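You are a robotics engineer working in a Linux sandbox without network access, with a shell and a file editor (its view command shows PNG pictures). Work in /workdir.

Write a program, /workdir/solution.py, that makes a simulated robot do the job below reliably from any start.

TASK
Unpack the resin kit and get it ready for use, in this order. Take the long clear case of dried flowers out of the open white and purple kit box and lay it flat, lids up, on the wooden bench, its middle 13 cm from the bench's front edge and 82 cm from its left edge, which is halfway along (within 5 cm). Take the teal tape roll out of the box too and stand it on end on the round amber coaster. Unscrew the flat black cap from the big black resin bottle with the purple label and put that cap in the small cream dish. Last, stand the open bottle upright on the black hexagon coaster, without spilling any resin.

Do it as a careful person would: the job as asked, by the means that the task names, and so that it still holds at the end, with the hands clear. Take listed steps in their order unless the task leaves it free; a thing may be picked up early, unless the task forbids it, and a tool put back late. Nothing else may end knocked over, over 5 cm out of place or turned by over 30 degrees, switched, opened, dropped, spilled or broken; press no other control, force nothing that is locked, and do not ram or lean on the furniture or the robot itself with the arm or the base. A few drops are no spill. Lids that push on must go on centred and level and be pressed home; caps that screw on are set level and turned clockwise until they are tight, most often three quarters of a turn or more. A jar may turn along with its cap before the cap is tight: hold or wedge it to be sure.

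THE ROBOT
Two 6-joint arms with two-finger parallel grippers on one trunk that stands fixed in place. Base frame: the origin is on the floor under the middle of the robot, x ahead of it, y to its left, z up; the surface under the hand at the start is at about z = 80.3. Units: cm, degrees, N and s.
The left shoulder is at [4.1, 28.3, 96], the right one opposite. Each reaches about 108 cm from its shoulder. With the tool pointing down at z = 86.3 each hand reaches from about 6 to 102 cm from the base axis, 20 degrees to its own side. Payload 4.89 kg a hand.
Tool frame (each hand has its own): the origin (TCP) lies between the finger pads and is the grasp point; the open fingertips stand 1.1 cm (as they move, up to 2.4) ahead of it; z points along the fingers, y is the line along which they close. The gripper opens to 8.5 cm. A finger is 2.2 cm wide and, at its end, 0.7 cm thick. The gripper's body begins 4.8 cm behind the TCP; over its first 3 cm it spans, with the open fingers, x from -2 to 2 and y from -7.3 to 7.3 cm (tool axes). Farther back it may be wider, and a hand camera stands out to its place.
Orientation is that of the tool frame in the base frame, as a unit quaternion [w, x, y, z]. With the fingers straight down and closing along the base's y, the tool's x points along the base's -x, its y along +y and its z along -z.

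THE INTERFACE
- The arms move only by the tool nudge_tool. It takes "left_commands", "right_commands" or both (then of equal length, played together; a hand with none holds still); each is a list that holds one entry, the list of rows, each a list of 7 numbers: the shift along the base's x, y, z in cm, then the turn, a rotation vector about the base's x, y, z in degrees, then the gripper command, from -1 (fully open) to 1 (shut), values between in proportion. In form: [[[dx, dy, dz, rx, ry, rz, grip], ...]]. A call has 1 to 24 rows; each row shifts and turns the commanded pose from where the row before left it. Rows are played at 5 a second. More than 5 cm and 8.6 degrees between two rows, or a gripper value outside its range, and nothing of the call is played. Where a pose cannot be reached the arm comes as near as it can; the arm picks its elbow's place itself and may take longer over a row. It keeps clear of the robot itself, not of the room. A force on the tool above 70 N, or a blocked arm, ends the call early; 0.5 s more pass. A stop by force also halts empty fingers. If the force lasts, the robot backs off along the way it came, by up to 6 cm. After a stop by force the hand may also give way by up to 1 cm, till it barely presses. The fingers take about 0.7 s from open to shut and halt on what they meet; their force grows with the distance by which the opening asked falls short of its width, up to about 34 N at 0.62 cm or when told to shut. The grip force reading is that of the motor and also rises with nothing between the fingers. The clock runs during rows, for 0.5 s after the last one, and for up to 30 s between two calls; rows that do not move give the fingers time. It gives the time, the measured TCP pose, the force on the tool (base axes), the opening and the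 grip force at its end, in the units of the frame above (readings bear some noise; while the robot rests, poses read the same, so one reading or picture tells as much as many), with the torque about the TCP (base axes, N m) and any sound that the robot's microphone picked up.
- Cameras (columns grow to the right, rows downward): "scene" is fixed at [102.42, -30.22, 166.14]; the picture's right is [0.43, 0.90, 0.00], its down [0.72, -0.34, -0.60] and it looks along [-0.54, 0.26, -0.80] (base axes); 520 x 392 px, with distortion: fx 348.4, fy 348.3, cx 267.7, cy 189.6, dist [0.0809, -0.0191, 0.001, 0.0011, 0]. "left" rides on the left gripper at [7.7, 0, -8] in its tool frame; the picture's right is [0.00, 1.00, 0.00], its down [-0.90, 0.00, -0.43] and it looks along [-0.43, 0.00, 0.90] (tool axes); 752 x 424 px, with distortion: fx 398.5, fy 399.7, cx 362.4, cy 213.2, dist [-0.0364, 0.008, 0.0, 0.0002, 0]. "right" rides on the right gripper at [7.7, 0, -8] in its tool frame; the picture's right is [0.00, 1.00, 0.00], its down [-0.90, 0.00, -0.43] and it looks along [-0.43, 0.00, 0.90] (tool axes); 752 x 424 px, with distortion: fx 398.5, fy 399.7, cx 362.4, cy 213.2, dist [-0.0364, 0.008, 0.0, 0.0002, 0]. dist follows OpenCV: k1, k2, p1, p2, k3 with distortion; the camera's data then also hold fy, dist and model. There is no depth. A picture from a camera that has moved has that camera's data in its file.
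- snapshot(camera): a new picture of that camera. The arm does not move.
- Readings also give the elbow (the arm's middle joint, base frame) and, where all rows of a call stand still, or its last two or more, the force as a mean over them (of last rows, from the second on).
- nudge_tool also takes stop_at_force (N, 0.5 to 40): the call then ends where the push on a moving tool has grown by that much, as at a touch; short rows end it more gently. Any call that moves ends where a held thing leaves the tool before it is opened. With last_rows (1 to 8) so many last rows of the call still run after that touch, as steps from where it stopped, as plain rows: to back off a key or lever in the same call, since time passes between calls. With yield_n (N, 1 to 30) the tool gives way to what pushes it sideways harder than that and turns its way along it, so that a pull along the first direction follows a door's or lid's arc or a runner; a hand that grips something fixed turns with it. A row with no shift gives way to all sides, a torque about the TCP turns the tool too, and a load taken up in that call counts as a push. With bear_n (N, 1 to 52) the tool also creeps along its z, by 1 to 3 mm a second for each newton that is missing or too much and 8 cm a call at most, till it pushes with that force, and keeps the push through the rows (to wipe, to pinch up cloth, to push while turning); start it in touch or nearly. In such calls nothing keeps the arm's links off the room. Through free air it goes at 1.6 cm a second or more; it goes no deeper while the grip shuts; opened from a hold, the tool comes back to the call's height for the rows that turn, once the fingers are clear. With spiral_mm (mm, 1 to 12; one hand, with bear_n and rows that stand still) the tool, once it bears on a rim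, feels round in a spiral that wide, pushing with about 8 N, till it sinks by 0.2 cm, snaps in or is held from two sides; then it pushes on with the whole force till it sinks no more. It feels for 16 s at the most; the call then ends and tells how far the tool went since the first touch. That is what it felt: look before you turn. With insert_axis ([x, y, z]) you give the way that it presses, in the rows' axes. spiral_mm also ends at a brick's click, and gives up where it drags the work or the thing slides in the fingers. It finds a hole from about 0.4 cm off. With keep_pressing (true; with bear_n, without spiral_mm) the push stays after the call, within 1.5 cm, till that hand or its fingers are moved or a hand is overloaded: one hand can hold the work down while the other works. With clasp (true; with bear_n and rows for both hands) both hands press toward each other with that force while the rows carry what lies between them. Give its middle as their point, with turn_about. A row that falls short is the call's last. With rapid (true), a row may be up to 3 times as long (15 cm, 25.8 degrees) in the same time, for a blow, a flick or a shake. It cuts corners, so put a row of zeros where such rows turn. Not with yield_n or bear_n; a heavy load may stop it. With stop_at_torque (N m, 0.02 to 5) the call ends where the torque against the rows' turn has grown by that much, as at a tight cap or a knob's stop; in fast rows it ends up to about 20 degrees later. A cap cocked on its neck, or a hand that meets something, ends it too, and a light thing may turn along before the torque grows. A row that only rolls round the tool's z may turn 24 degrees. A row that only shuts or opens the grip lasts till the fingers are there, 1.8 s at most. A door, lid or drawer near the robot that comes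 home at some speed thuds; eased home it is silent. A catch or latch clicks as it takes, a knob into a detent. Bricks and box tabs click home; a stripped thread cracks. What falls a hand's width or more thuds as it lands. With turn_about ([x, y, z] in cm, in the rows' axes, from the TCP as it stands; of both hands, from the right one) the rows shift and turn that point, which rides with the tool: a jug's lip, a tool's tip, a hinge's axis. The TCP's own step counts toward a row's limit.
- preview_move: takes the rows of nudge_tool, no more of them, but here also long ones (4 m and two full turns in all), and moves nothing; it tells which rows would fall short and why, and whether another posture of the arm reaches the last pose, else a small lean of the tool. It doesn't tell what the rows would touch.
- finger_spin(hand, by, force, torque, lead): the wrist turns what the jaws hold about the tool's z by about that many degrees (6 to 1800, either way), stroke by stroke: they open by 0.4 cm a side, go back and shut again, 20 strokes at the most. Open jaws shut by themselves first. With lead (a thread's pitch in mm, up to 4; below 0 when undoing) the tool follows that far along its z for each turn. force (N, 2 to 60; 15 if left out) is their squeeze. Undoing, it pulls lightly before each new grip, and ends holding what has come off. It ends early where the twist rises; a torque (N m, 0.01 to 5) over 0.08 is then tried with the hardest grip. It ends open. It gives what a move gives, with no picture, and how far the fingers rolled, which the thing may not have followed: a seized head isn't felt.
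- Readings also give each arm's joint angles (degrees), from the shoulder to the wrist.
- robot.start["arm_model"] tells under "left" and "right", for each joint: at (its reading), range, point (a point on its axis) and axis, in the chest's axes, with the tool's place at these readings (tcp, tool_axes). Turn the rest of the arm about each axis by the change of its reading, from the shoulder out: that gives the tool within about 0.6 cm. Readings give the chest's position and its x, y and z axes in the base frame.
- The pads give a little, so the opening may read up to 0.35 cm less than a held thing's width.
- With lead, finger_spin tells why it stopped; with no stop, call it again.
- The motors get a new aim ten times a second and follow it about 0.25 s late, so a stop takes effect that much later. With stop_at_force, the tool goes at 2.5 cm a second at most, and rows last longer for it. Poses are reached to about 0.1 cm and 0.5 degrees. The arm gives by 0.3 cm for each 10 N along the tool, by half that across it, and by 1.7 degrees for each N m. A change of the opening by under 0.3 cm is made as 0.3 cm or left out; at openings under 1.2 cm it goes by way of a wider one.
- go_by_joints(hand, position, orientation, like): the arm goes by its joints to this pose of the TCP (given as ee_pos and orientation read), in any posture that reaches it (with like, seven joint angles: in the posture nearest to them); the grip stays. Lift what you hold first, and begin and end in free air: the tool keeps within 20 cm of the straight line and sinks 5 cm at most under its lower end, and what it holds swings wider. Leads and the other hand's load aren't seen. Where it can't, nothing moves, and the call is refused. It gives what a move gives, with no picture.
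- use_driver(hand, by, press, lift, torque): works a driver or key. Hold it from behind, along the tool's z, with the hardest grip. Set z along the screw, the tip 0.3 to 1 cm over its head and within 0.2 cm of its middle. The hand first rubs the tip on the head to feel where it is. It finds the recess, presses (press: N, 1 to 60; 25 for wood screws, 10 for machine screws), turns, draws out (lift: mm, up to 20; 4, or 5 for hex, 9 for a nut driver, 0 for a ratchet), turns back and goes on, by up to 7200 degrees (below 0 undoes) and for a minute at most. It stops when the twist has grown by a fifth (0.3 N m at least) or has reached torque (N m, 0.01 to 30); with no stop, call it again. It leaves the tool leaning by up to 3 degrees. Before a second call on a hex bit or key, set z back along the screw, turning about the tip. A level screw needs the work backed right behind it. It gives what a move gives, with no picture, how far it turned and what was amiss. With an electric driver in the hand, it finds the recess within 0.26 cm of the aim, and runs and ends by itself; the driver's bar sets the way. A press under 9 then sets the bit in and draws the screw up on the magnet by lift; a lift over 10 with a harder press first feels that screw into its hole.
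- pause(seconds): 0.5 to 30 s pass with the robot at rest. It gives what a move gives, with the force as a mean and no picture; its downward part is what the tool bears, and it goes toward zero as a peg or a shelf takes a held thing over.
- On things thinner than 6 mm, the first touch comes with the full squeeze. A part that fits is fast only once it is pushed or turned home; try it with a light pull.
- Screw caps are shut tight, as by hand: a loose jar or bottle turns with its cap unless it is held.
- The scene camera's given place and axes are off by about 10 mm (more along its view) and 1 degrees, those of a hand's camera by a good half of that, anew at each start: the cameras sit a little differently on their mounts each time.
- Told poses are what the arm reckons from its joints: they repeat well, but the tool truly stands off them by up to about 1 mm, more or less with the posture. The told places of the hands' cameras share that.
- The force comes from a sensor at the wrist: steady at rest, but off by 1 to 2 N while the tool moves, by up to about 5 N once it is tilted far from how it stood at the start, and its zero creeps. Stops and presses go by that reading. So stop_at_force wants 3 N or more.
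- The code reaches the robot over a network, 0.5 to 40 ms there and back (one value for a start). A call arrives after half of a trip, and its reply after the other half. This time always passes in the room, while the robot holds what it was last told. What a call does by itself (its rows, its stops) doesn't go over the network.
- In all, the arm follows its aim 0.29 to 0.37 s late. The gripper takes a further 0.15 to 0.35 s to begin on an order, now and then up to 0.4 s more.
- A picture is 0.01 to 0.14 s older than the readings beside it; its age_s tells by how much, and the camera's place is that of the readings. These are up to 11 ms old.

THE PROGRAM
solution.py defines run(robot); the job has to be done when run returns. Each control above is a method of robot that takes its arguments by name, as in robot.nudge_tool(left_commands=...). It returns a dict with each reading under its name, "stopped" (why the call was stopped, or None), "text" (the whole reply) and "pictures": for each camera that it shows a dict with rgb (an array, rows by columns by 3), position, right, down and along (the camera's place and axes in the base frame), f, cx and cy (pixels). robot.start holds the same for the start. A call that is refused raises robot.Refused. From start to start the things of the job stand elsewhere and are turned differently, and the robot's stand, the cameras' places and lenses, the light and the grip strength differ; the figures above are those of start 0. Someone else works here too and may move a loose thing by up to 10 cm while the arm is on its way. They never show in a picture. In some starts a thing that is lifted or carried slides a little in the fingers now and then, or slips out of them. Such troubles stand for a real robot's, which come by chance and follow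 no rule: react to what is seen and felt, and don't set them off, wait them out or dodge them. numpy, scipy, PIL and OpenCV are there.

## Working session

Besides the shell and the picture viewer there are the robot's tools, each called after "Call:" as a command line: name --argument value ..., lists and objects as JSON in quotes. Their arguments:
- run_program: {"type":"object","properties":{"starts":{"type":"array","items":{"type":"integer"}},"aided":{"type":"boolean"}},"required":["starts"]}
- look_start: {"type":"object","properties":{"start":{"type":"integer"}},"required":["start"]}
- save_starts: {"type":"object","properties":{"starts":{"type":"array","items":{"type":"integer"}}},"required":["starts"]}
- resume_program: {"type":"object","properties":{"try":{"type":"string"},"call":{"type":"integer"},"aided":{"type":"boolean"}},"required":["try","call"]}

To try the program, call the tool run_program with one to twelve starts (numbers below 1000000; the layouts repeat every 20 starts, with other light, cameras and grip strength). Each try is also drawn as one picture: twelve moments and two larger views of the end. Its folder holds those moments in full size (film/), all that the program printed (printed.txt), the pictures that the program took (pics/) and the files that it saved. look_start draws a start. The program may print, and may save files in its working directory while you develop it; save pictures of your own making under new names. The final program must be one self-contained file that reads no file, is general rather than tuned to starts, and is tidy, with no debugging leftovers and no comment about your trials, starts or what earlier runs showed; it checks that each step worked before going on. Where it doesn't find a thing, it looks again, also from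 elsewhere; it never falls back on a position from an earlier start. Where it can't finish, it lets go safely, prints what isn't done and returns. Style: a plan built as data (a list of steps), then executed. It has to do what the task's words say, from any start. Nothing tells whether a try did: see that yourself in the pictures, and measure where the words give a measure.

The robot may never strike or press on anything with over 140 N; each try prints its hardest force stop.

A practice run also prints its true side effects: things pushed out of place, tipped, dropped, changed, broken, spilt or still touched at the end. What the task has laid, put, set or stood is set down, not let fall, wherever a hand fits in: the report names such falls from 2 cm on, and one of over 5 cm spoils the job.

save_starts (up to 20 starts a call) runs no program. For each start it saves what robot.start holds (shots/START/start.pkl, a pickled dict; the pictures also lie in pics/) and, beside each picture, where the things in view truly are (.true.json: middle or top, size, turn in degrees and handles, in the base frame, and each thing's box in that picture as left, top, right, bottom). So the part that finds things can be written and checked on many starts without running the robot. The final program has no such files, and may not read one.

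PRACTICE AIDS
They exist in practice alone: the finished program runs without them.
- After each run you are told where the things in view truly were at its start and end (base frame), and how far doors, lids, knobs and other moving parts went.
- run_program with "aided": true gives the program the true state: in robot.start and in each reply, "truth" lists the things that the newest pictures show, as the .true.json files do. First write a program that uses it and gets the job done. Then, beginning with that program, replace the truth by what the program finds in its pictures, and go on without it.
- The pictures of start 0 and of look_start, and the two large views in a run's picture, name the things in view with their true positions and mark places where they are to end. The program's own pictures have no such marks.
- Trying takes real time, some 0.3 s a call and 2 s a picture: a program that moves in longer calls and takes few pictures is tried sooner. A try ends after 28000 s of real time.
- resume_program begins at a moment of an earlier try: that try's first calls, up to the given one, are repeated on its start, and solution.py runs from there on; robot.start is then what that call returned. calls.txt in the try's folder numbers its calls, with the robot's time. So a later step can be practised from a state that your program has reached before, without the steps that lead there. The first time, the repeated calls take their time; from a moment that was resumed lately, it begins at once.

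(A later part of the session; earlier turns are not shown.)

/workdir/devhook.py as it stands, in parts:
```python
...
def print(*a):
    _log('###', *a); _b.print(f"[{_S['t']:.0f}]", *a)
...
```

View /workdir/runs/022_start107/film.png

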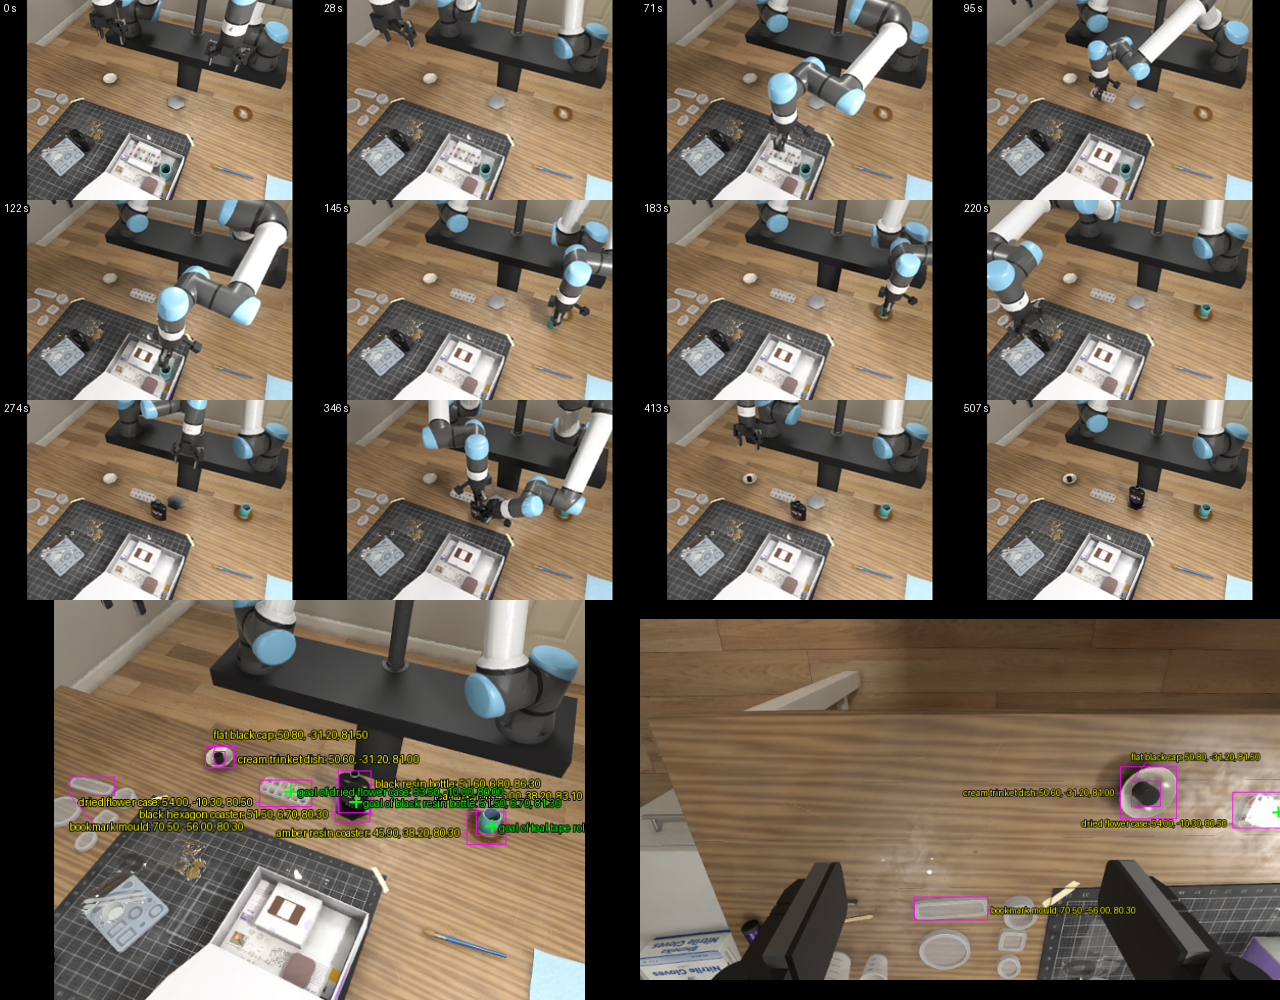

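Call:
run_program --starts '[110,111,112,113,114,115,116,117,118,119]' --aided false

```text
start 110: the program ran to its end; ended at 469 s after 242 calls; force stops 0; side effects: none; picture: runs/023_start110/film.png
truly, at the start (base frame, cm): dried flower case middle [74.6, -4.7, 85.9], turned -90.0 degrees; craft bench top [43.5, -20.0, 80.0], turned -90.0 degrees; teal tape roll middle [77.0, 5.0, 85.2], turned -90.0 degrees; amber resin coaster middle [38.2, 25.2, 80.3], turned 107.0 degrees; black resin bottle middle [78.2, -32.0, 86.0], turned -105.0 degrees; cream trinket dish middle [35.4, -51.3, 81.0], turned -102.0 degrees; black hexagon coaster middle [36.3, 6.0, 80.3], turned 157.0 degrees; flat black cap middle [78.2, -32.0, 91.4], turned -105.0 degrees; key ring middle [67.1, -33.0, 81.0], turned 50.0 degrees; oblong bezel frame middle [69.5, -32.0, 81.3], turned 150.0 degrees; key ring middle [66.8, -32.6, 80.8], turned -20.0 degrees; key ring middle [66.4, -32.3, 80.5], turned -90.0 degrees; gold jump ring middle [65.9, -35.4, 80.4], turned 109.0 degrees; gold jump ring middle [65.8, -36.4, 80.4], turned 60.0 degrees; gold jump ring middle [66.2, -37.2, 80.4], turned -90.0 degrees; zip bag middle [70.7, -32.3, 80.9]
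truly, at the end (base frame, cm): dried flower case middle [44.0, -20.3, 80.5], turned -90.0 degrees; craft bench top [43.5, -20.0, 80.0], turned -90.0 degrees; teal tape roll middle [38.4, 25.3, 83.1], turned -90.0 degrees; amber resin coaster middle [38.2, 25.2, 80.3], turned 107.0 degrees; black resin bottle middle [36.4, 6.0, 86.3], turned -96.0 degrees; cream trinket dish middle [35.6, -51.3, 81.0], turned -101.0 degrees; black hexagon coaster middle [36.3, 6.0, 80.3], turned 157.0 degrees; flat black cap middle [35.6, -51.3, 81.5], turned -69.0 degrees; deep paperweight mould middle [61.0, -55.5, 81.0], turned -90.0 degrees; bookmark mould middle [60.5, -66.0, 80.3], turned -86.0 degrees; square tile mould middle [67.5, -56.0, 80.4], turned -96.0 degrees; red blossom lid middle [42.6, -25.6, 81.1], turned to -0.0 degrees (shut 0.0, open 100.0); blue wiping cloth middle [69.3, 49.8, 80.3], its own corners [[60.1, 57.7, 80.3], [61.3, 41.1, 80.4], [78.0, 42.1, 80.3], [76.8, 58.7, 80.3]], 100% lying open; pink sprig lid middle [45.5, -25.6, 81.1], turned to -0.0 degrees (shut 0.0, open 100.0); dried red blossom middle [42.7, -25.5, 80.3], turned 34.0 degrees; dried pink sprig middle [45.4, -25.5, 80.3], turned 107.0 degrees
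truly, parts that move: pink blossom lid turns from 0 (shut) to 100 (open) degrees: -0 at the start, -0 to -0 on the way, -0 at the end; blue blossom lid turns from 0 (shut) to 100 (open) degrees: -0 at the start, -0 to -0 on the way, -0 at the end; purple sprig lid turns from 0 (shut) to 100 (open) degrees: -0 at the start, -0 to -0 on the way, -0 at the end; white blossom lid turns from 0 (shut) to 100 (open) degrees: -0 at the start, -0 to -0 on the way, 0 at the end; yellow sprig lid turns from 0 (shut) to 100 (open) degrees: -0 at the start, -0 to -0 on the way, -0 at the end; cream sprig lid turns from 0 (shut) to 100 (open) degrees: -0 at the start, -0 to -0 on the way, 0 at the end; red blossom lid turns from 0 (shut) to 100 (open) degrees: -0 at the start, -0 to -0 on the way, -0 at the end; pink sprig lid turns from 0 (shut) to 100 (open) degrees: -0 at the start, -0 to -0 on the way, -0 at the end
All done.

start 111: the program ran to its end; ended at 446 s after 235 calls; force stops 0; side effects: none; picture: runs/023_start111/film.png
truly, at the start (base frame, cm): dried flower case middle [79.6, 5.3, 85.9], turned -90.0 degrees; craft bench top [48.5, -10.0, 80.0], turned -90.0 degrees; teal tape roll middle [82.0, 15.0, 85.2], turned -90.0 degrees; amber resin coaster middle [58.3, 37.7, 80.3], turned 111.0 degrees; black resin bottle middle [83.2, -22.0, 86.0], turned -105.0 degrees; cream trinket dish middle [45.5, -25.5, 81.0], turned -171.0 degrees; black hexagon coaster middle [45.2, 4.4, 80.3], turned 164.0 degrees; flat black cap middle [83.2, -22.0, 91.4], turned -105.0 degrees; deep paperweight mould middle [66.0, -45.5, 81.0], turned -90.0 degrees; gold jump ring middle [71.2, -27.2, 80.4], turned -90.0 degrees; gold jump ring middle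 [72.1, -27.6, 80.4], turned -40.0 degrees; gold jump ring middle [70.8, -26.4, 80.4], turned 60.0 degrees; large zip bag middle [73.5, -27.7, 80.5]; gold jump ring middle [73.0, -27.4, 80.4], turned 10.0 degrees; square tile mould middle [72.5, -46.0, 80.4], turned -96.0 degrees; gold jump ring middle [70.9, -25.4, 80.4], turned 109.0 degrees
truly, at the end (base frame, cm): dried flower case middle [49.1, -10.3, 80.5], turned -89.0 degrees; teal tape roll middle [58.5, 37.8, 83.1], turned -90.0 degrees; amber resin coaster middle [58.3, 37.7, 80.3], turned 111.0 degrees; cream trinket dish middle [45.7, -25.7, 81.0], turned -171.0 degrees; bookmark mould middle [65.5, -56.0, 80.3], turned -86.0 degrees; deep paperweight mould middle [66.0, -45.5, 81.0], turned -90.0 degrees; flat black cap middle [45.8, -25.8, 81.5], turned -69.0 degrees; tweezers leaf middle [63.7, -74.8, 80.3], turned to -0.0 degrees (shut 0.0, open 5.0); steel tweezers middle [64.3, -76.0, 80.3], turned -90.0 degrees
truly, parts that move: pink blossom lid turns from 0 (shut) to 100 (open) degrees: -0 at the start, -0 to -0 on the way, -0 at the end; blue blossom lid turns from 0 (shut) to 100 (open) degrees: -0 at the start, -0 to -0 on the way, -0 at the end; white blossom lid turns from 0 (shut) to 100 (open) degrees: -0 at the start, -0 to 0.1 on the way, -0 at the end; yellow blossom lid turns from 0 (shut) to 100 (open) degrees: -0 at the start, -0 to -0 on the way, 0 at the end; lamp box lid turns from 0 (shut) to 165 (open) degrees: -0 at the start, -0 to -0 on the way, -0 at the end; warm mica box lid turns from 0 (shut) to 165 (open) degrees: -0 at the start, -0 to -0 on the way, -0 at the end; purple sprig lid turns from 0 (shut) to 100 (open) degrees: -0 at the start, -0 to -0 on the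 way, -0 at the end; yellow sprig lid turns from 0 (shut) to 100 (open) degrees: -0 at the start, -0 to -0 on the way, -0 at the end
All done.

start 112: the program ran to its end; ended at 478 s after 244 calls; force stops 0; side effects: none; picture: runs/023_start112/film.png
truly, at the start (base frame, cm): dried flower case middle [74.6, 5.3, 85.9], turned -90.0 degrees; craft bench top [43.5, -10.0, 80.0], turned -90.0 degrees; teal tape roll middle [77.0, 15.0, 85.2], turned -90.0 degrees; amber resin coaster middle [37.2, 34.8, 80.3], turned -170.0 degrees; black resin bottle middle [78.2, -22.0, 86.0], turned -105.0 degrees; cream trinket dish middle [51.5, -54.9, 81.0], turned -60.0 degrees; black hexagon coaster middle [41.7, 20.2, 80.3], turned -159.0 degrees; small powder brush middle [63.3, 38.5, 80.4], turned -85.0 degrees; pink blossom lid middle [73.1, 10.6, 86.5], turned to -0.0 degrees (shut 0.0, open 100.0); dried pink blossom middle [73.3, 10.5, 85.7], turned 132.0 degrees; purple sprig lid middle [76.1, 10.6, 86.5], turned to -0.0 degrees (shut 0.0, open 100.0); blue blossom lid middle [73.1, 8.5, 86.5], turned to -0.0 degrees (shut 0.0, open 100.0); dried purple sprig middle [75.9, 10.5, 85.7], turned 6.0 degrees; dried leaf middle [75.9, 10.5, 85.5], turned -21.0 degrees; dried leaf middle [73.4, 8.7, 85.5], turned -65.0 degrees; dried blue blossom middle [73.1, 8.3, 85.7], turned -95.0 degrees
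truly, at the end (base frame, cm): dried flower case middle [43.9, -10.2, 80.5], turned -90.0 degrees; craft bench top [43.5, -10.0, 80.0], turned -90.0 degrees; teal tape roll middle [37.3, 34.8, 83.1], turned -90.0 degrees; amber resin coaster middle [37.2, 34.8, 80.3], turned -170.0 degrees; black resin bottle middle [41.7, 20.2, 86.3], turned -94.0 degrees; cream trinket dish middle [51.2, -54.9, 81.0], turned -60.0 degrees; black hexagon coaster middle [41.7, 20.2, 80.3], turned -159.0 degrees; flat black cap middle [51.0, -54.9, 81.5], turned -68.0 degrees; bookmark mould middle [60.5, -56.0, 80.3], turned -86.0 degrees; deep paperweight mould middle [61.0, -45.5, 81.0], turned -90.0 degrees; tweezers leaf middle [58.7, -74.8, 80.3], turned to -0.0 degrees (shut 0.0, open 5.0); steel tweezers middle [59.3, -76.0, 80.3], turned -90.0 degrees; square tile mould middle [67.5, -46.0, 80.4], turned -96.0 degrees; round coaster mould middle [69.5, -57.0, 80.5], turned -90.0 degrees; blue wiping cloth middle [69.3, 59.8, 80.3], its own corners [[60.1, 67.7, 80.3], [61.3, 51.1, 80.4], [78.0, 52.1, 80.3], [76.8, 68.7, 80.3]], 100% lying open; small powder brush middle [63.3, 38.5, 80.4], turned -85.0 degrees
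truly, parts that move: pink blossom lid turns from 0 (shut) to 100 (open) degrees: -0 at the start, -0 to -0 on the way, -0 at the end; purple sprig lid turns from 0 (shut) to 100 (open) degrees: -0 at the start, -0 to -0 on the way, -0 at the end; blue blossom lid turns from 0 (shut) to 100 (open) degrees: -0 at the start, -0 to -0 on the way, -0 at the end; tweezers leaf turns from 0 (shut) to 5 (open) degrees: -0 at the start, -0 to -0 on the way, -0 at the end; white blossom lid turns from 0 (shut) to 100 (open) degrees: -0 at the start, -0 to -0 on the way, -0 at the end; yellow sprig lid turns from 0 (shut) to 100 (open) degrees: -0 at the start, -0 to -0 on the way, -0 at the end; yellow blossom lid turns from 0 (shut) to 100 (open) degrees: -0 at the start, -0 to -0 on the way, -0 at the end; purple blossom lid turns from 0 (shut) to 100 (open) degrees: -0 at the start, -0 to -0 on the way, -0 at the end
All done.

start 113: the program ran to its end; ended at 469 s after 248 calls; force stops 0; side effects: none; picture: runs/023_start113/film.png
truly, at the start (base frame, cm): dried flower case middle [84.6, -4.7, 85.9], turned -90.0 degrees; craft bench top [53.5, -20.0, 80.0], turned -90.0 degrees; teal tape roll middle [87.0, 5.0, 85.2], turned -90.0 degrees; amber resin coaster middle [47.2, 26.6, 80.3], turned 1.0 degrees; black resin bottle middle [88.2, -32.0, 86.0], turned -105.0 degrees; cream trinket dish middle [58.4, -44.6, 81.0], turned 149.0 degrees; black hexagon coaster middle [59.0, 3.5, 80.3], turned 80.0 degrees; flat black cap middle [88.2, -32.0, 91.4], turned -105.0 degrees; gold jump ring middle [76.2, -37.2, 80.4], turned -90.0 degrees; gold jump ring middle [75.8, -36.4, 80.4], turned 60.0 degrees; gold jump ring middle [75.9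, -35.4, 80.4], turned 109.0 degrees; gold jump ring middle [77.1, -37.6, 80.4], turned -40.0 degrees; key ring middle [77.1, -33.0, 81.0], turned 50.0 degrees; large zip bag middle [78.5, -37.7, 80.5]; key ring middle [76.8, -32.6, 80.8], turned -20.0 degrees; key ring middle [76.4, -32.3, 80.5], turned -90.0 degrees
truly, at the end (base frame, cm): dried flower case middle [54.1, -20.3, 80.5], turned -90.0 degrees; craft bench top [53.5, -20.0, 80.0], turned -90.0 degrees; teal tape roll middle [47.4, 26.7, 83.1], turned -94.0 degrees; amber resin coaster middle [47.2, 26.6, 80.3], turned 1.0 degrees; black resin bottle middle [58.6, 3.5, 86.3], turned -96.0 degrees; cream trinket dish middle [58.7, -44.7, 81.0], turned 150.0 degrees; black hexagon coaster middle [58.7, 3.8, 80.3], turned 77.0 degrees; flat black cap middle [58.8, -44.8, 81.5], turned -66.0 degrees; deep paperweight mould middle [71.0, -55.5, 81.0], turned -90.0 degrees
truly, parts that move: pink blossom lid turns from 0 (shut) to 100 (open) degrees: -0 at the start, -0 to -0 on the way, -0 at the end; blue blossom lid turns from 0 (shut) to 100 (open) degrees: -0 at the start, -0 to -0 on the way, -0 at the end; white blossom lid turns from 0 (shut) to 100 (open) degrees: -0 at the start, -0 to -0 on the way, 0 at the end; yellow blossom lid turns from 0 (shut) to 100 (open) degrees: -0 at the start, -0 to -0 on the way, 0 at the end; purple sprig lid turns from 0 (shut) to 100 (open) degrees: -0 at the start, -0 to -0 on the way, -0 at the end; cream sprig lid turns from 0 (shut) to 100 (open) degrees: -0 at the start, -0 to -0 on the way, 0 at the end; lamp box lid turns from 0 (shut) to 165 (open) degrees: -0 at the start, -0 to -0 on the way, -0 at the end; yellow sprig lid turns from 0 (shut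) to 100 (open) degrees: -0 at the start, -0 to -0 on the way, -0 at the end
All done.

start 114: the program ran to its end; ended at 484 s after 260 calls; force stops 0; side effects: none; picture: runs/023_start114/film.png
truly, at the start (base frame, cm): dried flower case middle [79.6, 0.3, 85.9], turned -90.0 degrees; craft bench top [48.5, -15.0, 80.0], turned -90.0 degrees; teal tape roll middle [82.0, 10.0, 85.2], turned -90.0 degrees; amber resin coaster middle [63.3, 31.3, 80.3], turned -171.0 degrees; black resin bottle middle [83.2, -27.0, 86.0], turned -105.0 degrees; cream trinket dish middle [56.2, -40.9, 81.0], turned -174.0 degrees; black hexagon coaster middle [45.3, 14.8, 80.3], turned 174.0 degrees; key ring middle [71.4, -27.3, 80.5], turned -90.0 degrees; key ring middle [71.8, -27.6, 80.8], turned -20.0 degrees; key ring middle [72.1, -28.0, 81.0], turned 50.0 degrees; oblong bezel frame middle [74.5, -27.0, 81.3], turned 150.0 degrees; flat black cap middle [83.2, -27.0, 91.4], turned -105.0 degrees; teardrop bezel frame middle [75.0, -23.8, 80.8], turned -11.0 degrees; oval bezel tray middle [74.9, -24.1, 80.5], turned -8.0 degrees; large zip bag middle [73.5, -32.7, 80.5]; zip bag middle [75.8, -27.3, 80.9]
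truly, at the end (base frame, cm): dried flower case middle [49.0, -15.1, 80.5], turned -90.0 degrees; craft bench top [48.5, -15.0, 80.0], turned -90.0 degrees; teal tape roll middle [63.3, 31.3, 83.1], turned -90.0 degrees; amber resin coaster middle [63.3, 31.3, 80.3], turned -171.0 degrees; black resin bottle middle [45.4, 14.6, 86.3], turned -96.0 degrees; cream trinket dish middle [56.1, -40.9, 81.0], turned -174.0 degrees; black hexagon coaster middle [45.3, 14.8, 80.3], turned 174.0 degrees; flat black cap middle [56.0, -40.9, 81.5], turned -50.0 degrees; deep paperweight mould middle [66.0, -50.5, 81.0], turned -90.0 degrees; bookmark mould middle [65.5, -61.0, 80.3], turned -86.0 degrees
truly, parts that move: lamp box lid turns from 0 (shut) to 165 (open) degrees: -0 at the start, -0 to -0 on the way, -0 at the end; warm mica box lid turns from 0 (shut) to 165 (open) degrees: -0 at the start, -0 to -0 on the way, -0 at the end; pink sprig lid turns from 0 (shut) to 100 (open) degrees: -0 at the start, -0 to -0 on the way, -0 at the end; pink blossom lid turns from 0 (shut) to 100 (open) degrees: -0 at the start, -0 to -0 on the way, -0 at the end; blue blossom lid turns from 0 (shut) to 100 (open) degrees: -0 at the start, -0 to -0 on the way, -0 at the end; purple sprig lid turns from 0 (shut) to 100 (open) degrees: -0 at the start, -0 to -0 on the way, -0 at the end; white blossom lid turns from 0 (shut) to 100 (open) degrees: -0 at the start, -0 to -0 on the way, 0 at the end; yellow sprig lid turns from 0 (shut) to 100 (open) degrees: -0 at the start, -0 to -0 on the way, -0 at the end
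put the cap in the cream dish: the cap is not between the fingers
All done.

start 115: the program ran to its end; ended at 783 s after 417 calls; force stops 0; side effects: none; picture: runs/023_start115/film.png
truly, at the start (base frame, cm): dried flower case middle [79.6, 5.3, 85.9], turned -90.0 degrees; craft bench top [48.5, -10.0, 80.0], turned -90.0 degrees; teal tape roll middle [82.0, 15.0, 85.2], turned -90.0 degrees; amber resin coaster middle [54.9, 28.4, 80.3], turned -105.0 degrees; black resin bottle middle [83.2, -22.0, 86.0], turned -105.0 degrees; cream trinket dish middle [48.5, -55.3, 81.0], turned -38.0 degrees; black hexagon coaster middle [40.6, 17.2, 80.3], turned 99.0 degrees; key ring middle [71.8, -22.6, 80.8], turned -20.0 degrees; key ring middle [71.4, -22.3, 80.5], turned -90.0 degrees; key ring middle [72.1, -23.0, 81.0], turned 50.0 degrees; flat black cap middle [83.2, -22.0, 91.4], turned -105.0 degrees; oblong bezel frame middle [74.5, -22.0, 81.3], turned 150.0 degrees; pink blossom lid middle [78.1, 10.6, 86.5], turned to -0.0 degrees (shut 0.0, open 100.0); blue blossom lid middle [78.1, 8.5, 86.5], turned to -0.0 degrees (shut 0.0, open 100.0); large zip bag middle [73.5, -27.7, 80.5]; dried pink blossom middle [78.3, 10.5, 85.7], turned 132.0 degrees
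truly, at the end (base frame, cm): dried flower case middle [49.1, -10.3, 80.5], turned -89.0 degrees; teal tape roll middle [55.1, 28.4, 83.1], turned -97.0 degrees; amber resin coaster middle [54.9, 28.4, 80.3], turned -105.0 degrees; black resin bottle middle [40.7, 17.2, 86.3], turned -95.0 degrees; cream trinket dish middle [48.2, -55.3, 81.0], turned -37.0 degrees; black hexagon coaster middle [40.6, 17.2, 80.3], turned 99.0 degrees; flat black cap middle [48.0, -55.2, 81.5], turned -79.0 degrees; bookmark mould middle [65.5, -56.0, 80.3], turned -86.0 degrees; deep paperweight mould middle [66.0, -45.5, 81.0], turned -90.0 degrees; tweezers leaf middle [63.7, -74.8, 80.3], turned to -0.0 degrees (shut 0.0, open 5.0); steel tweezers middle [64.3, -76.0, 80.3], turned -90.0 degrees
truly, parts that move: pink blossom lid turns from 0 (shut) to 100 (open) degrees: -0 at the start, -0 to -0 on the way, -0 at the end; blue blossom lid turns from 0 (shut) to 100 (open) degrees: -0 at the start, -0 to -0 on the way, -0 at the end; white blossom lid turns from 0 (shut) to 100 (open) degrees: -0 at the start, -0 to -0 on the way, 0 at the end; yellow blossom lid turns from 0 (shut) to 100 (open) degrees: -0 at the start, -0 to -0 on the way, 0 at the end; lamp box lid turns from 0 (shut) to 165 (open) degrees: -0 at the start, -0 to -0 on the way, -0 at the end; purple sprig lid turns from 0 (shut) to 100 (open) degrees: -0 at the start, -0 to -0 on the way, -0 at the end; yellow sprig lid turns from 0 (shut) to 100 (open) degrees: -0 at the start, -0 to -0 on the way, -0 at the end; purple blossom lid turns from 0 (shut) to 100 (open) degrees: -0 at the start, -0 to -0 on the way, -0 at the end
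put the cap in the cream dish: the cap is not between the fingers
put the cap in the cream dish: the cap is not between the fingers
stand the open bottle on the hexagon coaster: the open bottle has been moved
All done.

start 116: the program ran to its end; ended at 463 s after 238 calls; force stops 0; side effects: none; picture: runs/023_start116/film.png
truly, at the start (base frame, cm): dried flower case middle [84.6, -4.7, 85.9], turned -90.0 degrees; craft bench top [53.5, -20.0, 80.0], turned -90.0 degrees; teal tape roll middle [87.0, 5.0, 85.2], turned -90.0 degrees; amber resin coaster middle [62.8, 15.8, 80.3], turned -137.0 degrees; black resin bottle middle [88.2, -32.0, 86.0], turned -105.0 degrees; cream trinket dish middle [48.9, -67.4, 81.0], turned 15.0 degrees; black hexagon coaster middle [46.7, -0.1, 80.3], turned -58.0 degrees; flat black cap middle [88.2, -32.0, 91.4], turned -105.0 degrees; key ring middle [77.1, -33.0, 81.0], turned 50.0 degrees; key ring middle [76.8, -32.6, 80.8], turned -20.0 degrees; gold jump ring middle [75.9, -35.4, 80.4], turned 109.0 degrees; key ring middle [76.4, -32.3, 80.5], turned -90.0 degrees; oblong bezel frame middle [79.5, -32.0, 81.3], turned 150.0 degrees; gold jump ring middle [78.0, -37.4, 80.4], turned 10.0 degrees; large zip bag middle [78.5, -37.7, 80.5]; zip bag middle [80.7, -32.3, 80.9]
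truly, at the end (base frame, cm): dried flower case middle [54.0, -20.2, 80.5], turned -90.0 degrees; craft bench top [53.5, -20.0, 80.0], turned -90.0 degrees; teal tape roll middle [63.0, 16.0, 83.1], turned -90.0 degrees; amber resin coaster middle [62.8, 15.8, 80.3], turned -137.0 degrees; black resin bottle middle [46.8, -0.1, 86.3], turned -96.0 degrees; cream trinket dish middle [49.0, -67.5, 81.0], turned 16.0 degrees; black hexagon coaster middle [46.7, -0.1, 80.3], turned -58.0 degrees; flat black cap middle [49.0, -67.6, 81.5], turned -70.0 degrees; deep paperweight mould middle [71.0, -55.5, 81.0], turned -90.0 degrees
truly, parts that move: pink blossom lid turns from 0 (shut) to 100 (open) degrees: -0 at the start, -0 to -0 on the way, -0 at the end; blue blossom lid turns from 0 (shut) to 100 (open) degrees: -0 at the start, -0 to -0 on the way, -0 at the end; white blossom lid turns from 0 (shut) to 100 (open) degrees: -0 at the start, -0 to -0 on the way, 0 at the end; purple sprig lid turns from 0 (shut) to 100 (open) degrees: -0 at the start, -0 to -0 on the way, -0 at the end; yellow blossom lid turns from 0 (shut) to 100 (open) degrees: -0 at the start, -0 to -0 on the way, 0 at the end; red blossom lid turns from 0 (shut) to 100 (open) degrees: -0 at the start, -0 to -0 on the way, -0 at the end; purple blossom lid turns from 0 (shut) to 100 (open) degrees: -0 at the start, -0 to -0 on the way, -0 at the end; pink sprig lid turns from 0 (shut) to 100 (open) degrees: -0 at the start, -0 to -0 on the way, -0 at the end
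All done.

start 117: the program ran to its end; ended at 461 s after 236 calls; force stops 0; side effects: none; picture: runs/023_start117/film.png
truly, at the start (base frame, cm): dried flower case middle [84.6, 0.3, 85.9], turned -90.0 degrees; craft bench top [53.5, -15.0, 80.0], turned -90.0 degrees; teal tape roll middle [87.0, 10.0, 85.2], turned -90.0 degrees; amber resin coaster middle [65.4, 20.5, 80.3], turned 15.0 degrees; black resin bottle middle [88.2, -27.0, 86.0], turned -105.0 degrees; cream trinket dish middle [60.9, -64.3, 81.0], turned -23.0 degrees; black hexagon coaster middle [49.4, -0.5, 80.3], turned -138.0 degrees; blue blossom lid middle [83.1, 3.5, 86.5], turned to -0.0 degrees (shut 0.0, open 100.0); key ring middle [76.4, -27.3, 80.5], turned -90.0 degrees; key ring middle [76.8, -27.6, 80.8], turned -20.0 degrees; dried pink blossom middle [83.3, 5.5, 85.7], turned 132.0 degrees; key ring middle [77.1, -28.0, 81.0], turned 50.0 degrees; white blossom lid middle [83.1, 1.3, 86.5], turned to -0.0 degrees (shut 0.0, open 100.0); dried blue blossom middle [83.1, 3.3, 85.7], turned -95.0 degrees; yellow blossom lid middle [83.1, -0.8, 86.5], turned to -0.0 degrees (shut 0.0, open 100.0); dried white blossom middle [83.1, 1.2, 85.7], turned 154.0 degrees
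truly, at the end (base frame, cm): dried flower case middle [54.2, -15.2, 80.5], turned -90.0 degrees; craft bench top [53.5, -15.0, 80.0], turned -90.0 degrees; teal tape roll middle [65.3, 20.5, 83.1], turned -84.0 degrees; amber resin coaster middle [65.4, 20.5, 80.3], turned 15.0 degrees; black resin bottle middle [49.6, -0.4, 86.3], turned -94.0 degrees; cream trinket dish middle [60.8, -64.4, 81.0], turned -24.0 degrees; black hexagon coaster middle [49.4, -0.5, 80.3], turned -138.0 degrees; flat black cap middle [60.8, -64.5, 81.5], turned -59.0 degrees; deep paperweight mould middle [71.0, -50.5, 81.0], turned -90.0 degrees; bookmark mould middle [70.5, -61.0, 80.3], turned -86.0 degrees
truly, parts that move: blue blossom lid turns from 0 (shut) to 100 (open) degrees: -0 at the start, -0 to -0 on the way, -0 at the end; white blossom lid turns from 0 (shut) to 100 (open) degrees: -0 at the start, -0 to -0 on the way, 0 at the end; yellow blossom lid turns from 0 (shut) to 100 (open) degrees: -0 at the start, -0 to -0 on the way, 0 at the end; purple blossom lid turns from 0 (shut) to 100 (open) degrees: -0 at the start, -0 to -0 on the way, -0 at the end; lamp box lid turns from 0 (shut) to 165 (open) degrees: -0 at the start, -0 to -0 on the way, -0 at the end; warm mica box lid turns from 0 (shut) to 165 (open) degrees: -0 at the start, -0 to -0 on the way, -0 at the end; pink sprig lid turns from 0 (shut) to 100 (open) degrees: -0 at the start, -0 to -0 on the way, -0 at the end; pink blossom lid turns from 0 (shut) to 100 (open) degrees: -0 at the start, -0 to -0 on the way, -0 at the end
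All done.

start 118: the program ran to its end; ended at 505 s after 261 calls; force stops 0; side effects: none; picture: runs/023_start118/film.png
truly, at the start (base frame, cm): dried flower case middle [74.6, 0.3, 85.9], turned -90.0 degrees; craft bench top [43.5, -15.0, 80.0], turned -90.0 degrees; teal tape roll middle [77.0, 10.0, 85.2], turned -90.0 degrees; amber resin coaster middle [49.5, 43.1, 80.3], turned -20.0 degrees; black resin bottle middle [78.2, -27.0, 86.0], turned -105.0 degrees; cream trinket dish middle [40.3, -61.2, 81.0], turned 132.0 degrees; black hexagon coaster middle [49.7, 2.7, 80.3], turned -115.0 degrees; flat black cap middle [78.2, -27.0, 91.4], turned -105.0 degrees; pink blossom lid middle [73.1, 5.6, 86.5], turned to -0.0 degrees (shut 0.0, open 100.0); dried pink blossom middle [73.3, 5.5, 85.7], turned 132.0 degrees; small powder brush middle [65.4, 33.5, 80.4], turned -85.0 degrees; blue blossom lid middle [73.1, 3.5, 86.5], turned to -0.0 degrees (shut 0.0, open 100.0); purple sprig lid middle [76.1, 5.6, 86.5], turned to -0.0 degrees (shut 0.0, open 100.0); dried blue blossom middle [73.1, 3.3, 85.7], turned -95.0 degrees; dried leaf middle [73.4, 3.7, 85.5], turned -65.0 degrees; dried purple sprig middle [75.9, 5.5, 85.7], turned 6.0 degrees
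truly, at the end (base frame, cm): dried flower case middle [44.0, -15.2, 80.5], turned -89.0 degrees; craft bench top [43.5, -15.0, 80.0], turned -90.0 degrees; teal tape roll middle [49.6, 43.2, 83.1], turned -106.0 degrees; amber resin coaster middle [49.5, 43.1, 80.3], turned -20.0 degrees; black resin bottle middle [49.8, 2.6, 86.3], turned -96.0 degrees; cream trinket dish middle [40.5, -61.3, 81.0], turned 133.0 degrees; black hexagon coaster middle [49.7, 2.7, 80.3], turned -115.0 degrees; flat black cap middle [40.5, -61.3, 81.5], turned -71.0 degrees; deep paperweight mould middle [61.0, -50.5, 81.0], turned -90.0 degrees; bookmark mould middle [60.5, -61.0, 80.3], turned -86.0 degrees; square tile mould middle [67.5, -51.0, 80.4], turned -96.0 degrees; blue wiping cloth middle [69.3, 54.8, 80.3], its own corners [[60.1, 62.7, 80.3], [61.3, 46.1, 80.4], [78.0, 47.1, 80.3], [76.8, 63.7, 80.3]], 100% lying open; round coaster mould middle [69.5, -62.0, 80.5], turned -90.0 degrees; tweezers leaf middle [58.7, -79.8, 80.3], turned to -0.0 degrees (shut 0.0, open 5.0); steel tweezers middle [59.3, -81.0, 80.3], turned -90.0 degrees
truly, parts that move: pink blossom lid turns from 0 (shut) to 100 (open) degrees: -0 at the start, -0 to -0 on the way, -0 at the end; blue blossom lid turns from 0 (shut) to 100 (open) degrees: -0 at the start, -0 to -0 on the way, -0 at the end; purple sprig lid turns from 0 (shut) to 100 (open) degrees: -0 at the start, -0 to -0 on the way, -0 at the end; white blossom lid turns from 0 (shut) to 100 (open) degrees: -0 at the start, -0 to -0 on the way, 0 at the end; yellow sprig lid turns from 0 (shut) to 100 (open) degrees: -0 at the start, -0 to -0 on the way, -0 at the end; yellow blossom lid turns from 0 (shut) to 100 (open) degrees: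 -0 at the start, -0 to -0 on the way, 0 at the end; purple blossom lid turns from 0 (shut) to 100 (open) degrees: -0 at the start, -0 to -0 on the way, -0 at the end; red blossom lid turns from 0 (shut) to 100 (open) degrees: -0 at the start, -0 to -0 on the way, -0 at the end
stand the tape roll on the amber coaster: the tape roll is not between the fingers
All done.

start 119: the program ran to its end; ended at 459 s after 239 calls; force stops 0; side effects: none; picture: runs/023_start119/film.png
truly, at the start (base frame, cm): dried flower case middle [79.6, 0.3, 85.9], turned -90.0 degrees; craft bench top [48.5, -15.0, 80.0], turned -90.0 degrees; teal tape roll middle [82.0, 10.0, 85.2], turned -90.0 degrees; amber resin coaster middle [46.9, 17.4, 80.3], turned -9.0 degrees; black resin bottle middle [83.2, -27.0, 86.0], turned -105.0 degrees; cream trinket dish middle [51.0, -56.4, 81.0], turned -165.0 degrees; black hexagon coaster middle [41.4, 6.4, 80.3], turned 103.0 degrees; pink blossom lid middle [78.1, 5.6, 86.5], turned to -0.0 degrees (shut 0.0, open 100.0); key ring middle [71.4, -27.3, 80.5], turned -90.0 degrees; key ring middle [71.8, -27.6, 80.8], turned -20.0 degrees; key ring middle [72.1, -28.0, 81.0], turned 50.0 degrees; blue blossom lid middle [78.1, 3.5, 86.5], turned to -0.0 degrees (shut 0.0, open 100.0); dried pink blossom middle [78.3, 5.5, 85.7], turned 132.0 degrees; dried blue blossom middle [78.1, 3.3, 85.7], turned -95.0 degrees; white blossom lid middle [78.1, 1.3, 86.5], turned to -0.0 degrees (shut 0.0, open 100.0); dried leaf middle [78.4, 3.7, 85.5], turned -65.0 degrees
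truly, at the end (base frame, cm): dried flower case middle [48.9, -15.3, 80.5], turned -90.0 degrees; craft bench top [48.5, -15.0, 80.0], turned -90.0 degrees; teal tape roll middle [46.9, 17.4, 83.1], turned -82.0 degrees; amber resin coaster middle [46.9, 17.4, 80.3], turned -9.0 degrees; black resin bottle middle [41.6, 6.4, 86.3], turned -96.0 degrees; cream trinket dish middle [51.0, -56.5, 81.0], turned -165.0 degrees; black hexagon coaster middle [41.4, 6.4, 80.3], turned 103.0 degrees; flat black cap middle [51.0, -56.7, 81.5], turned -69.0 degrees; deep paperweight mould middle [66.0, -50.5, 81.0], turned -90.0 degrees; bookmark mould middle [65.5, -61.0, 80.3], turned -86.0 degrees
truly, parts that move: pink blossom lid turns from 0 (shut) to 100 (open) degrees: -0 at the start, -0 to -0 on the way, -0 at the end; blue blossom lid turns from 0 (shut) to 100 (open) degrees: -0 at the start, -0 to -0 on the way, -0 at the end; white blossom lid turns from 0 (shut) to 100 (open) degrees: -0 at the start, -0 to -0 on the way, 0 at the end; purple sprig lid turns from 0 (shut) to 100 (open) degrees: -0 at the start, -0 to -0 on the way, -0 at the end; yellow sprig lid turns from 0 (shut) to 100 (open) degrees: -0 at the start, -0 to -0 on the way, -0 at the end; yellow blossom lid turns from 0 (shut) to 100 (open) degrees: -0 at the start, -0 to -0 on the way, 0 at the end; purple blossom lid turns from 0 (shut) to 100 (open) degrees: -0 at the start, -0 to -0 on the way, -0 at the end; red blossom lid turns from 0 (shut) to 100 (open) degrees: -0 at the start, -0 to -0 on the way, -0 at the end
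All done.
```

View /workdir/runs/023_start111/film.png

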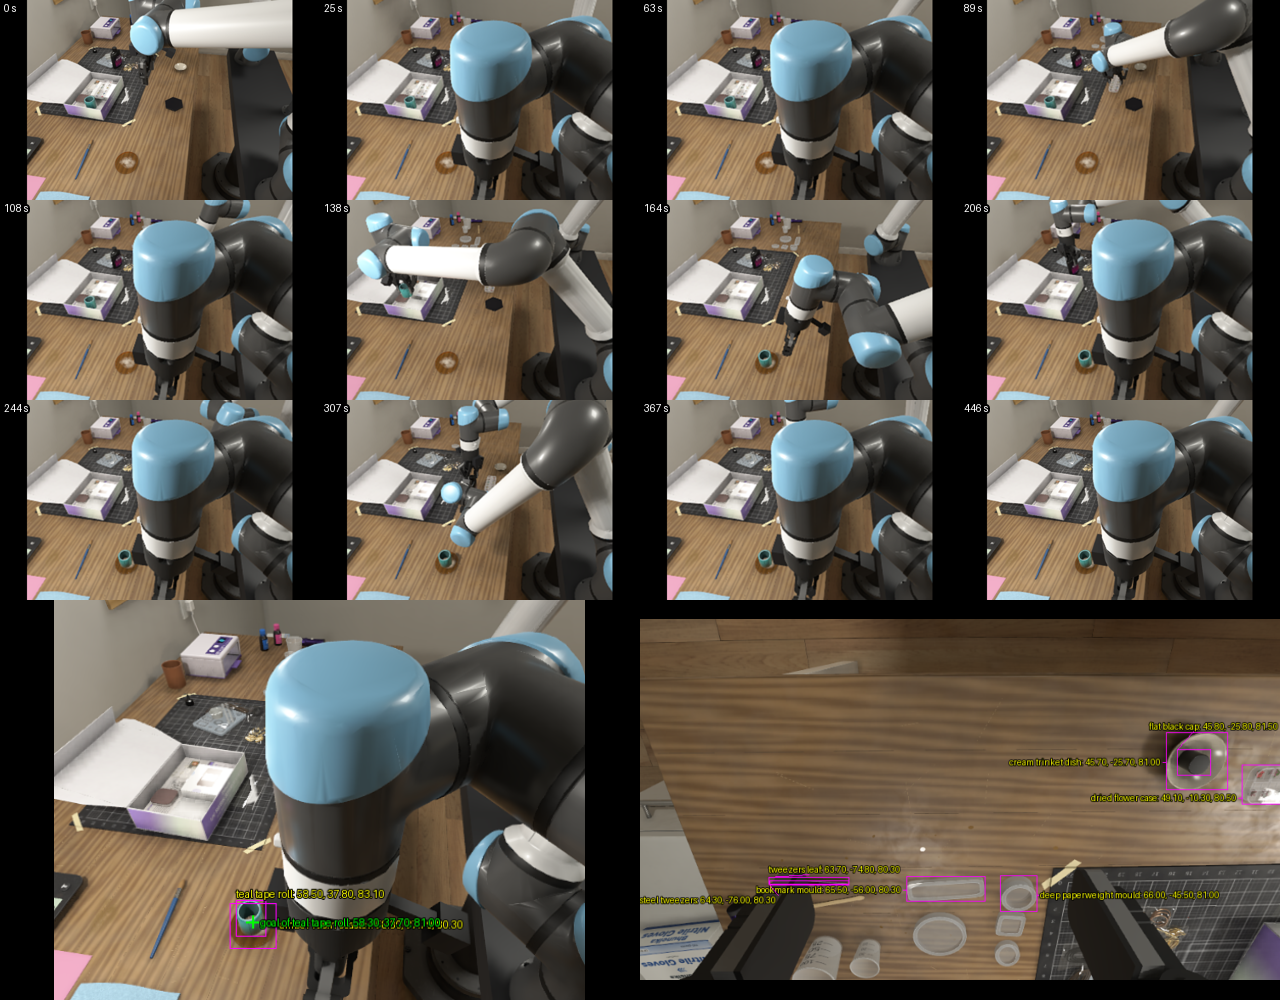

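View /workdir/runs/023_start115/film.png

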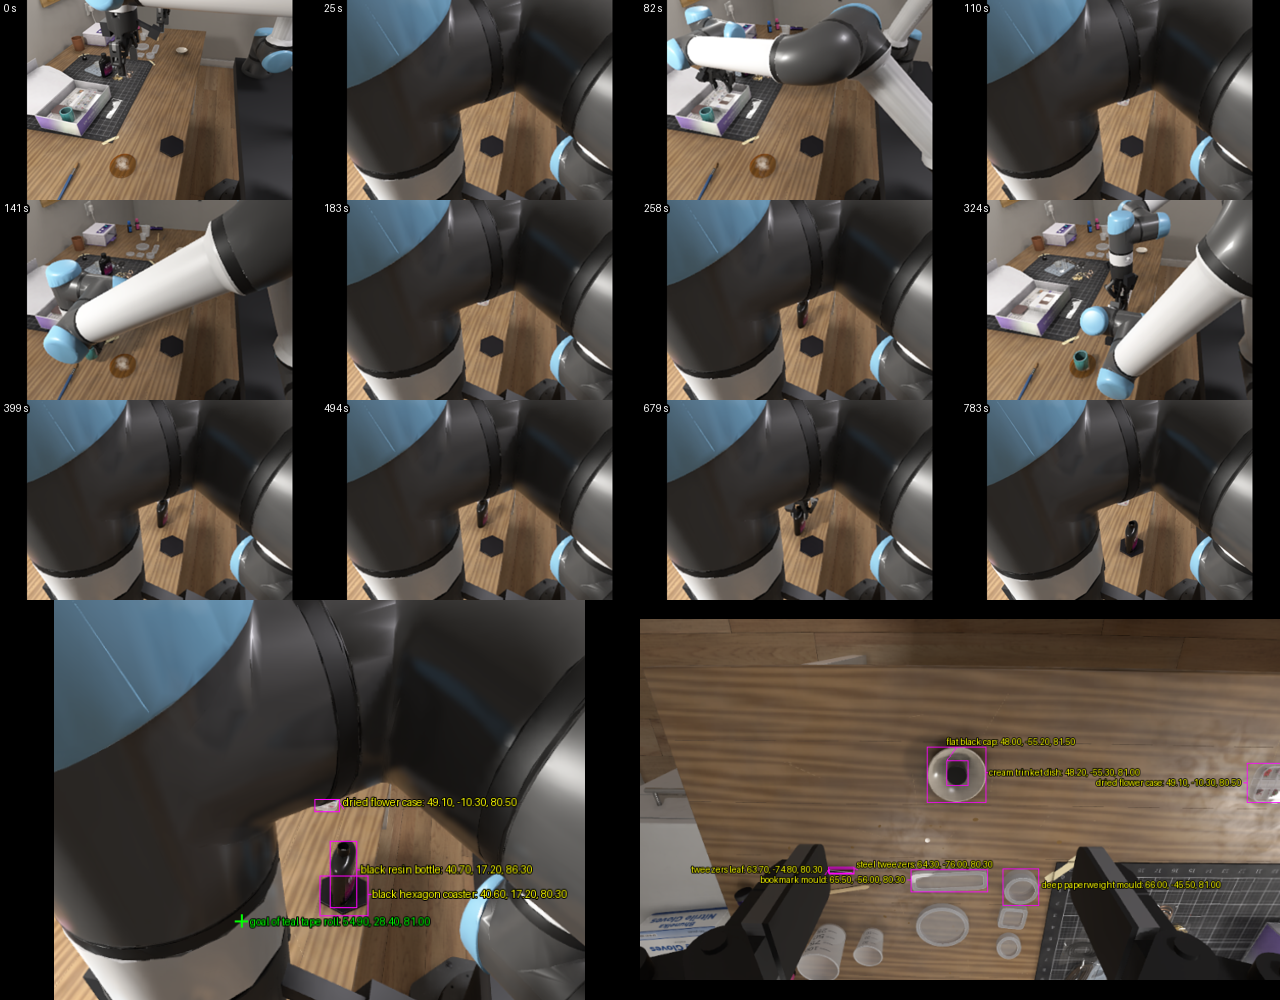

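```bash
cd /workdir; ls runs/023_start115 runs/023_start115/film; cat runs/023_start115/printed.txt; for s in 110 111 112 113 114 115 116 117 118 119; do echo == $s; cat runs/023_start$s/printed.txt; grep -ci "thud" runs/023_start$s/calls.txt; done; head -5 runs/023_start115/calls.txt
```

```text
runs/023_start115:
calls.txt
film
film.png
pics
printed.txt
solution.py

runs/023_start115/film:
00_0s.png
01_25s.png
02_82s.png
03_110s.png
04_141s.png
05_183s.png
06_258s.png
07_324s.png
08_399s.png
09_494s.png
10_679s.png
11_783s.png
put the cap in the cream dish: the cap is not between the fingers
put the cap in the cream dish: the cap is not between the fingers
stand the open bottle on the hexagon coaster: the open bottle has been moved
All done.
== 110
All done.
0
== 111
All done.
0
== 112
All done.
0
== 113
All done.
0
== 114
put the cap in the cream dish: the cap is not between the fingers
All done.
0
== 115
put the cap in the cream dish: the cap is not between the fingers
put the cap in the cream dish: the cap is not between the fingers
stand the open bottle on the hexagon coaster: the open bottle has been moved
All done.
0
== 116
All done.
0
== 117
All done.
0
== 118
stand the tape roll on the amber coaster: the tape roll is not between the fingers
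All done.
0
== 119
All done.
0
1 2.6 s nudge_tool
2 5.0 s nudge_tool
3 5.0 s snapshot
4 6.8 s nudge_tool
5 6.8 s snapshot
```

```bash
cd /workdir; ls runs/023_start111/pics | grep png | tail -12; python3 - <<'E'
from PIL import Image
import glob
fs=sorted(glob.glob('runs/023_start111/pics/*.png'))[-9:]
W,H=500,282
m=Image.new('RGB',(3*W,3*H))
for i,f in enumerate(fs):
    m.paste(Image.open(f).convert('RGB').resize((W,H)),((i%3)*W,(i//3)*H))
m.save('view/end111.png'); print(fs)
E
```

```text
222_right.png
228_right.png
236_right.png
243_right.png
248_right.png
256_right.png
258_right.png
260_right.png
265_left.png
267_left.png
270_right.png
272_right.png
['runs/023_start111/pics/243_right.png', 'runs/023_start111/pics/248_right.png', 'runs/023_start111/pics/256_right.png', 'runs/023_start111/pics/258_right.png', 'runs/023_start111/pics/260_right.png', 'runs/023_start111/pics/265_left.png', 'runs/023_start111/pics/267_left.png', 'runs/023_start111/pics/270_right.png', 'runs/023_start111/pics/272_right.png']
```

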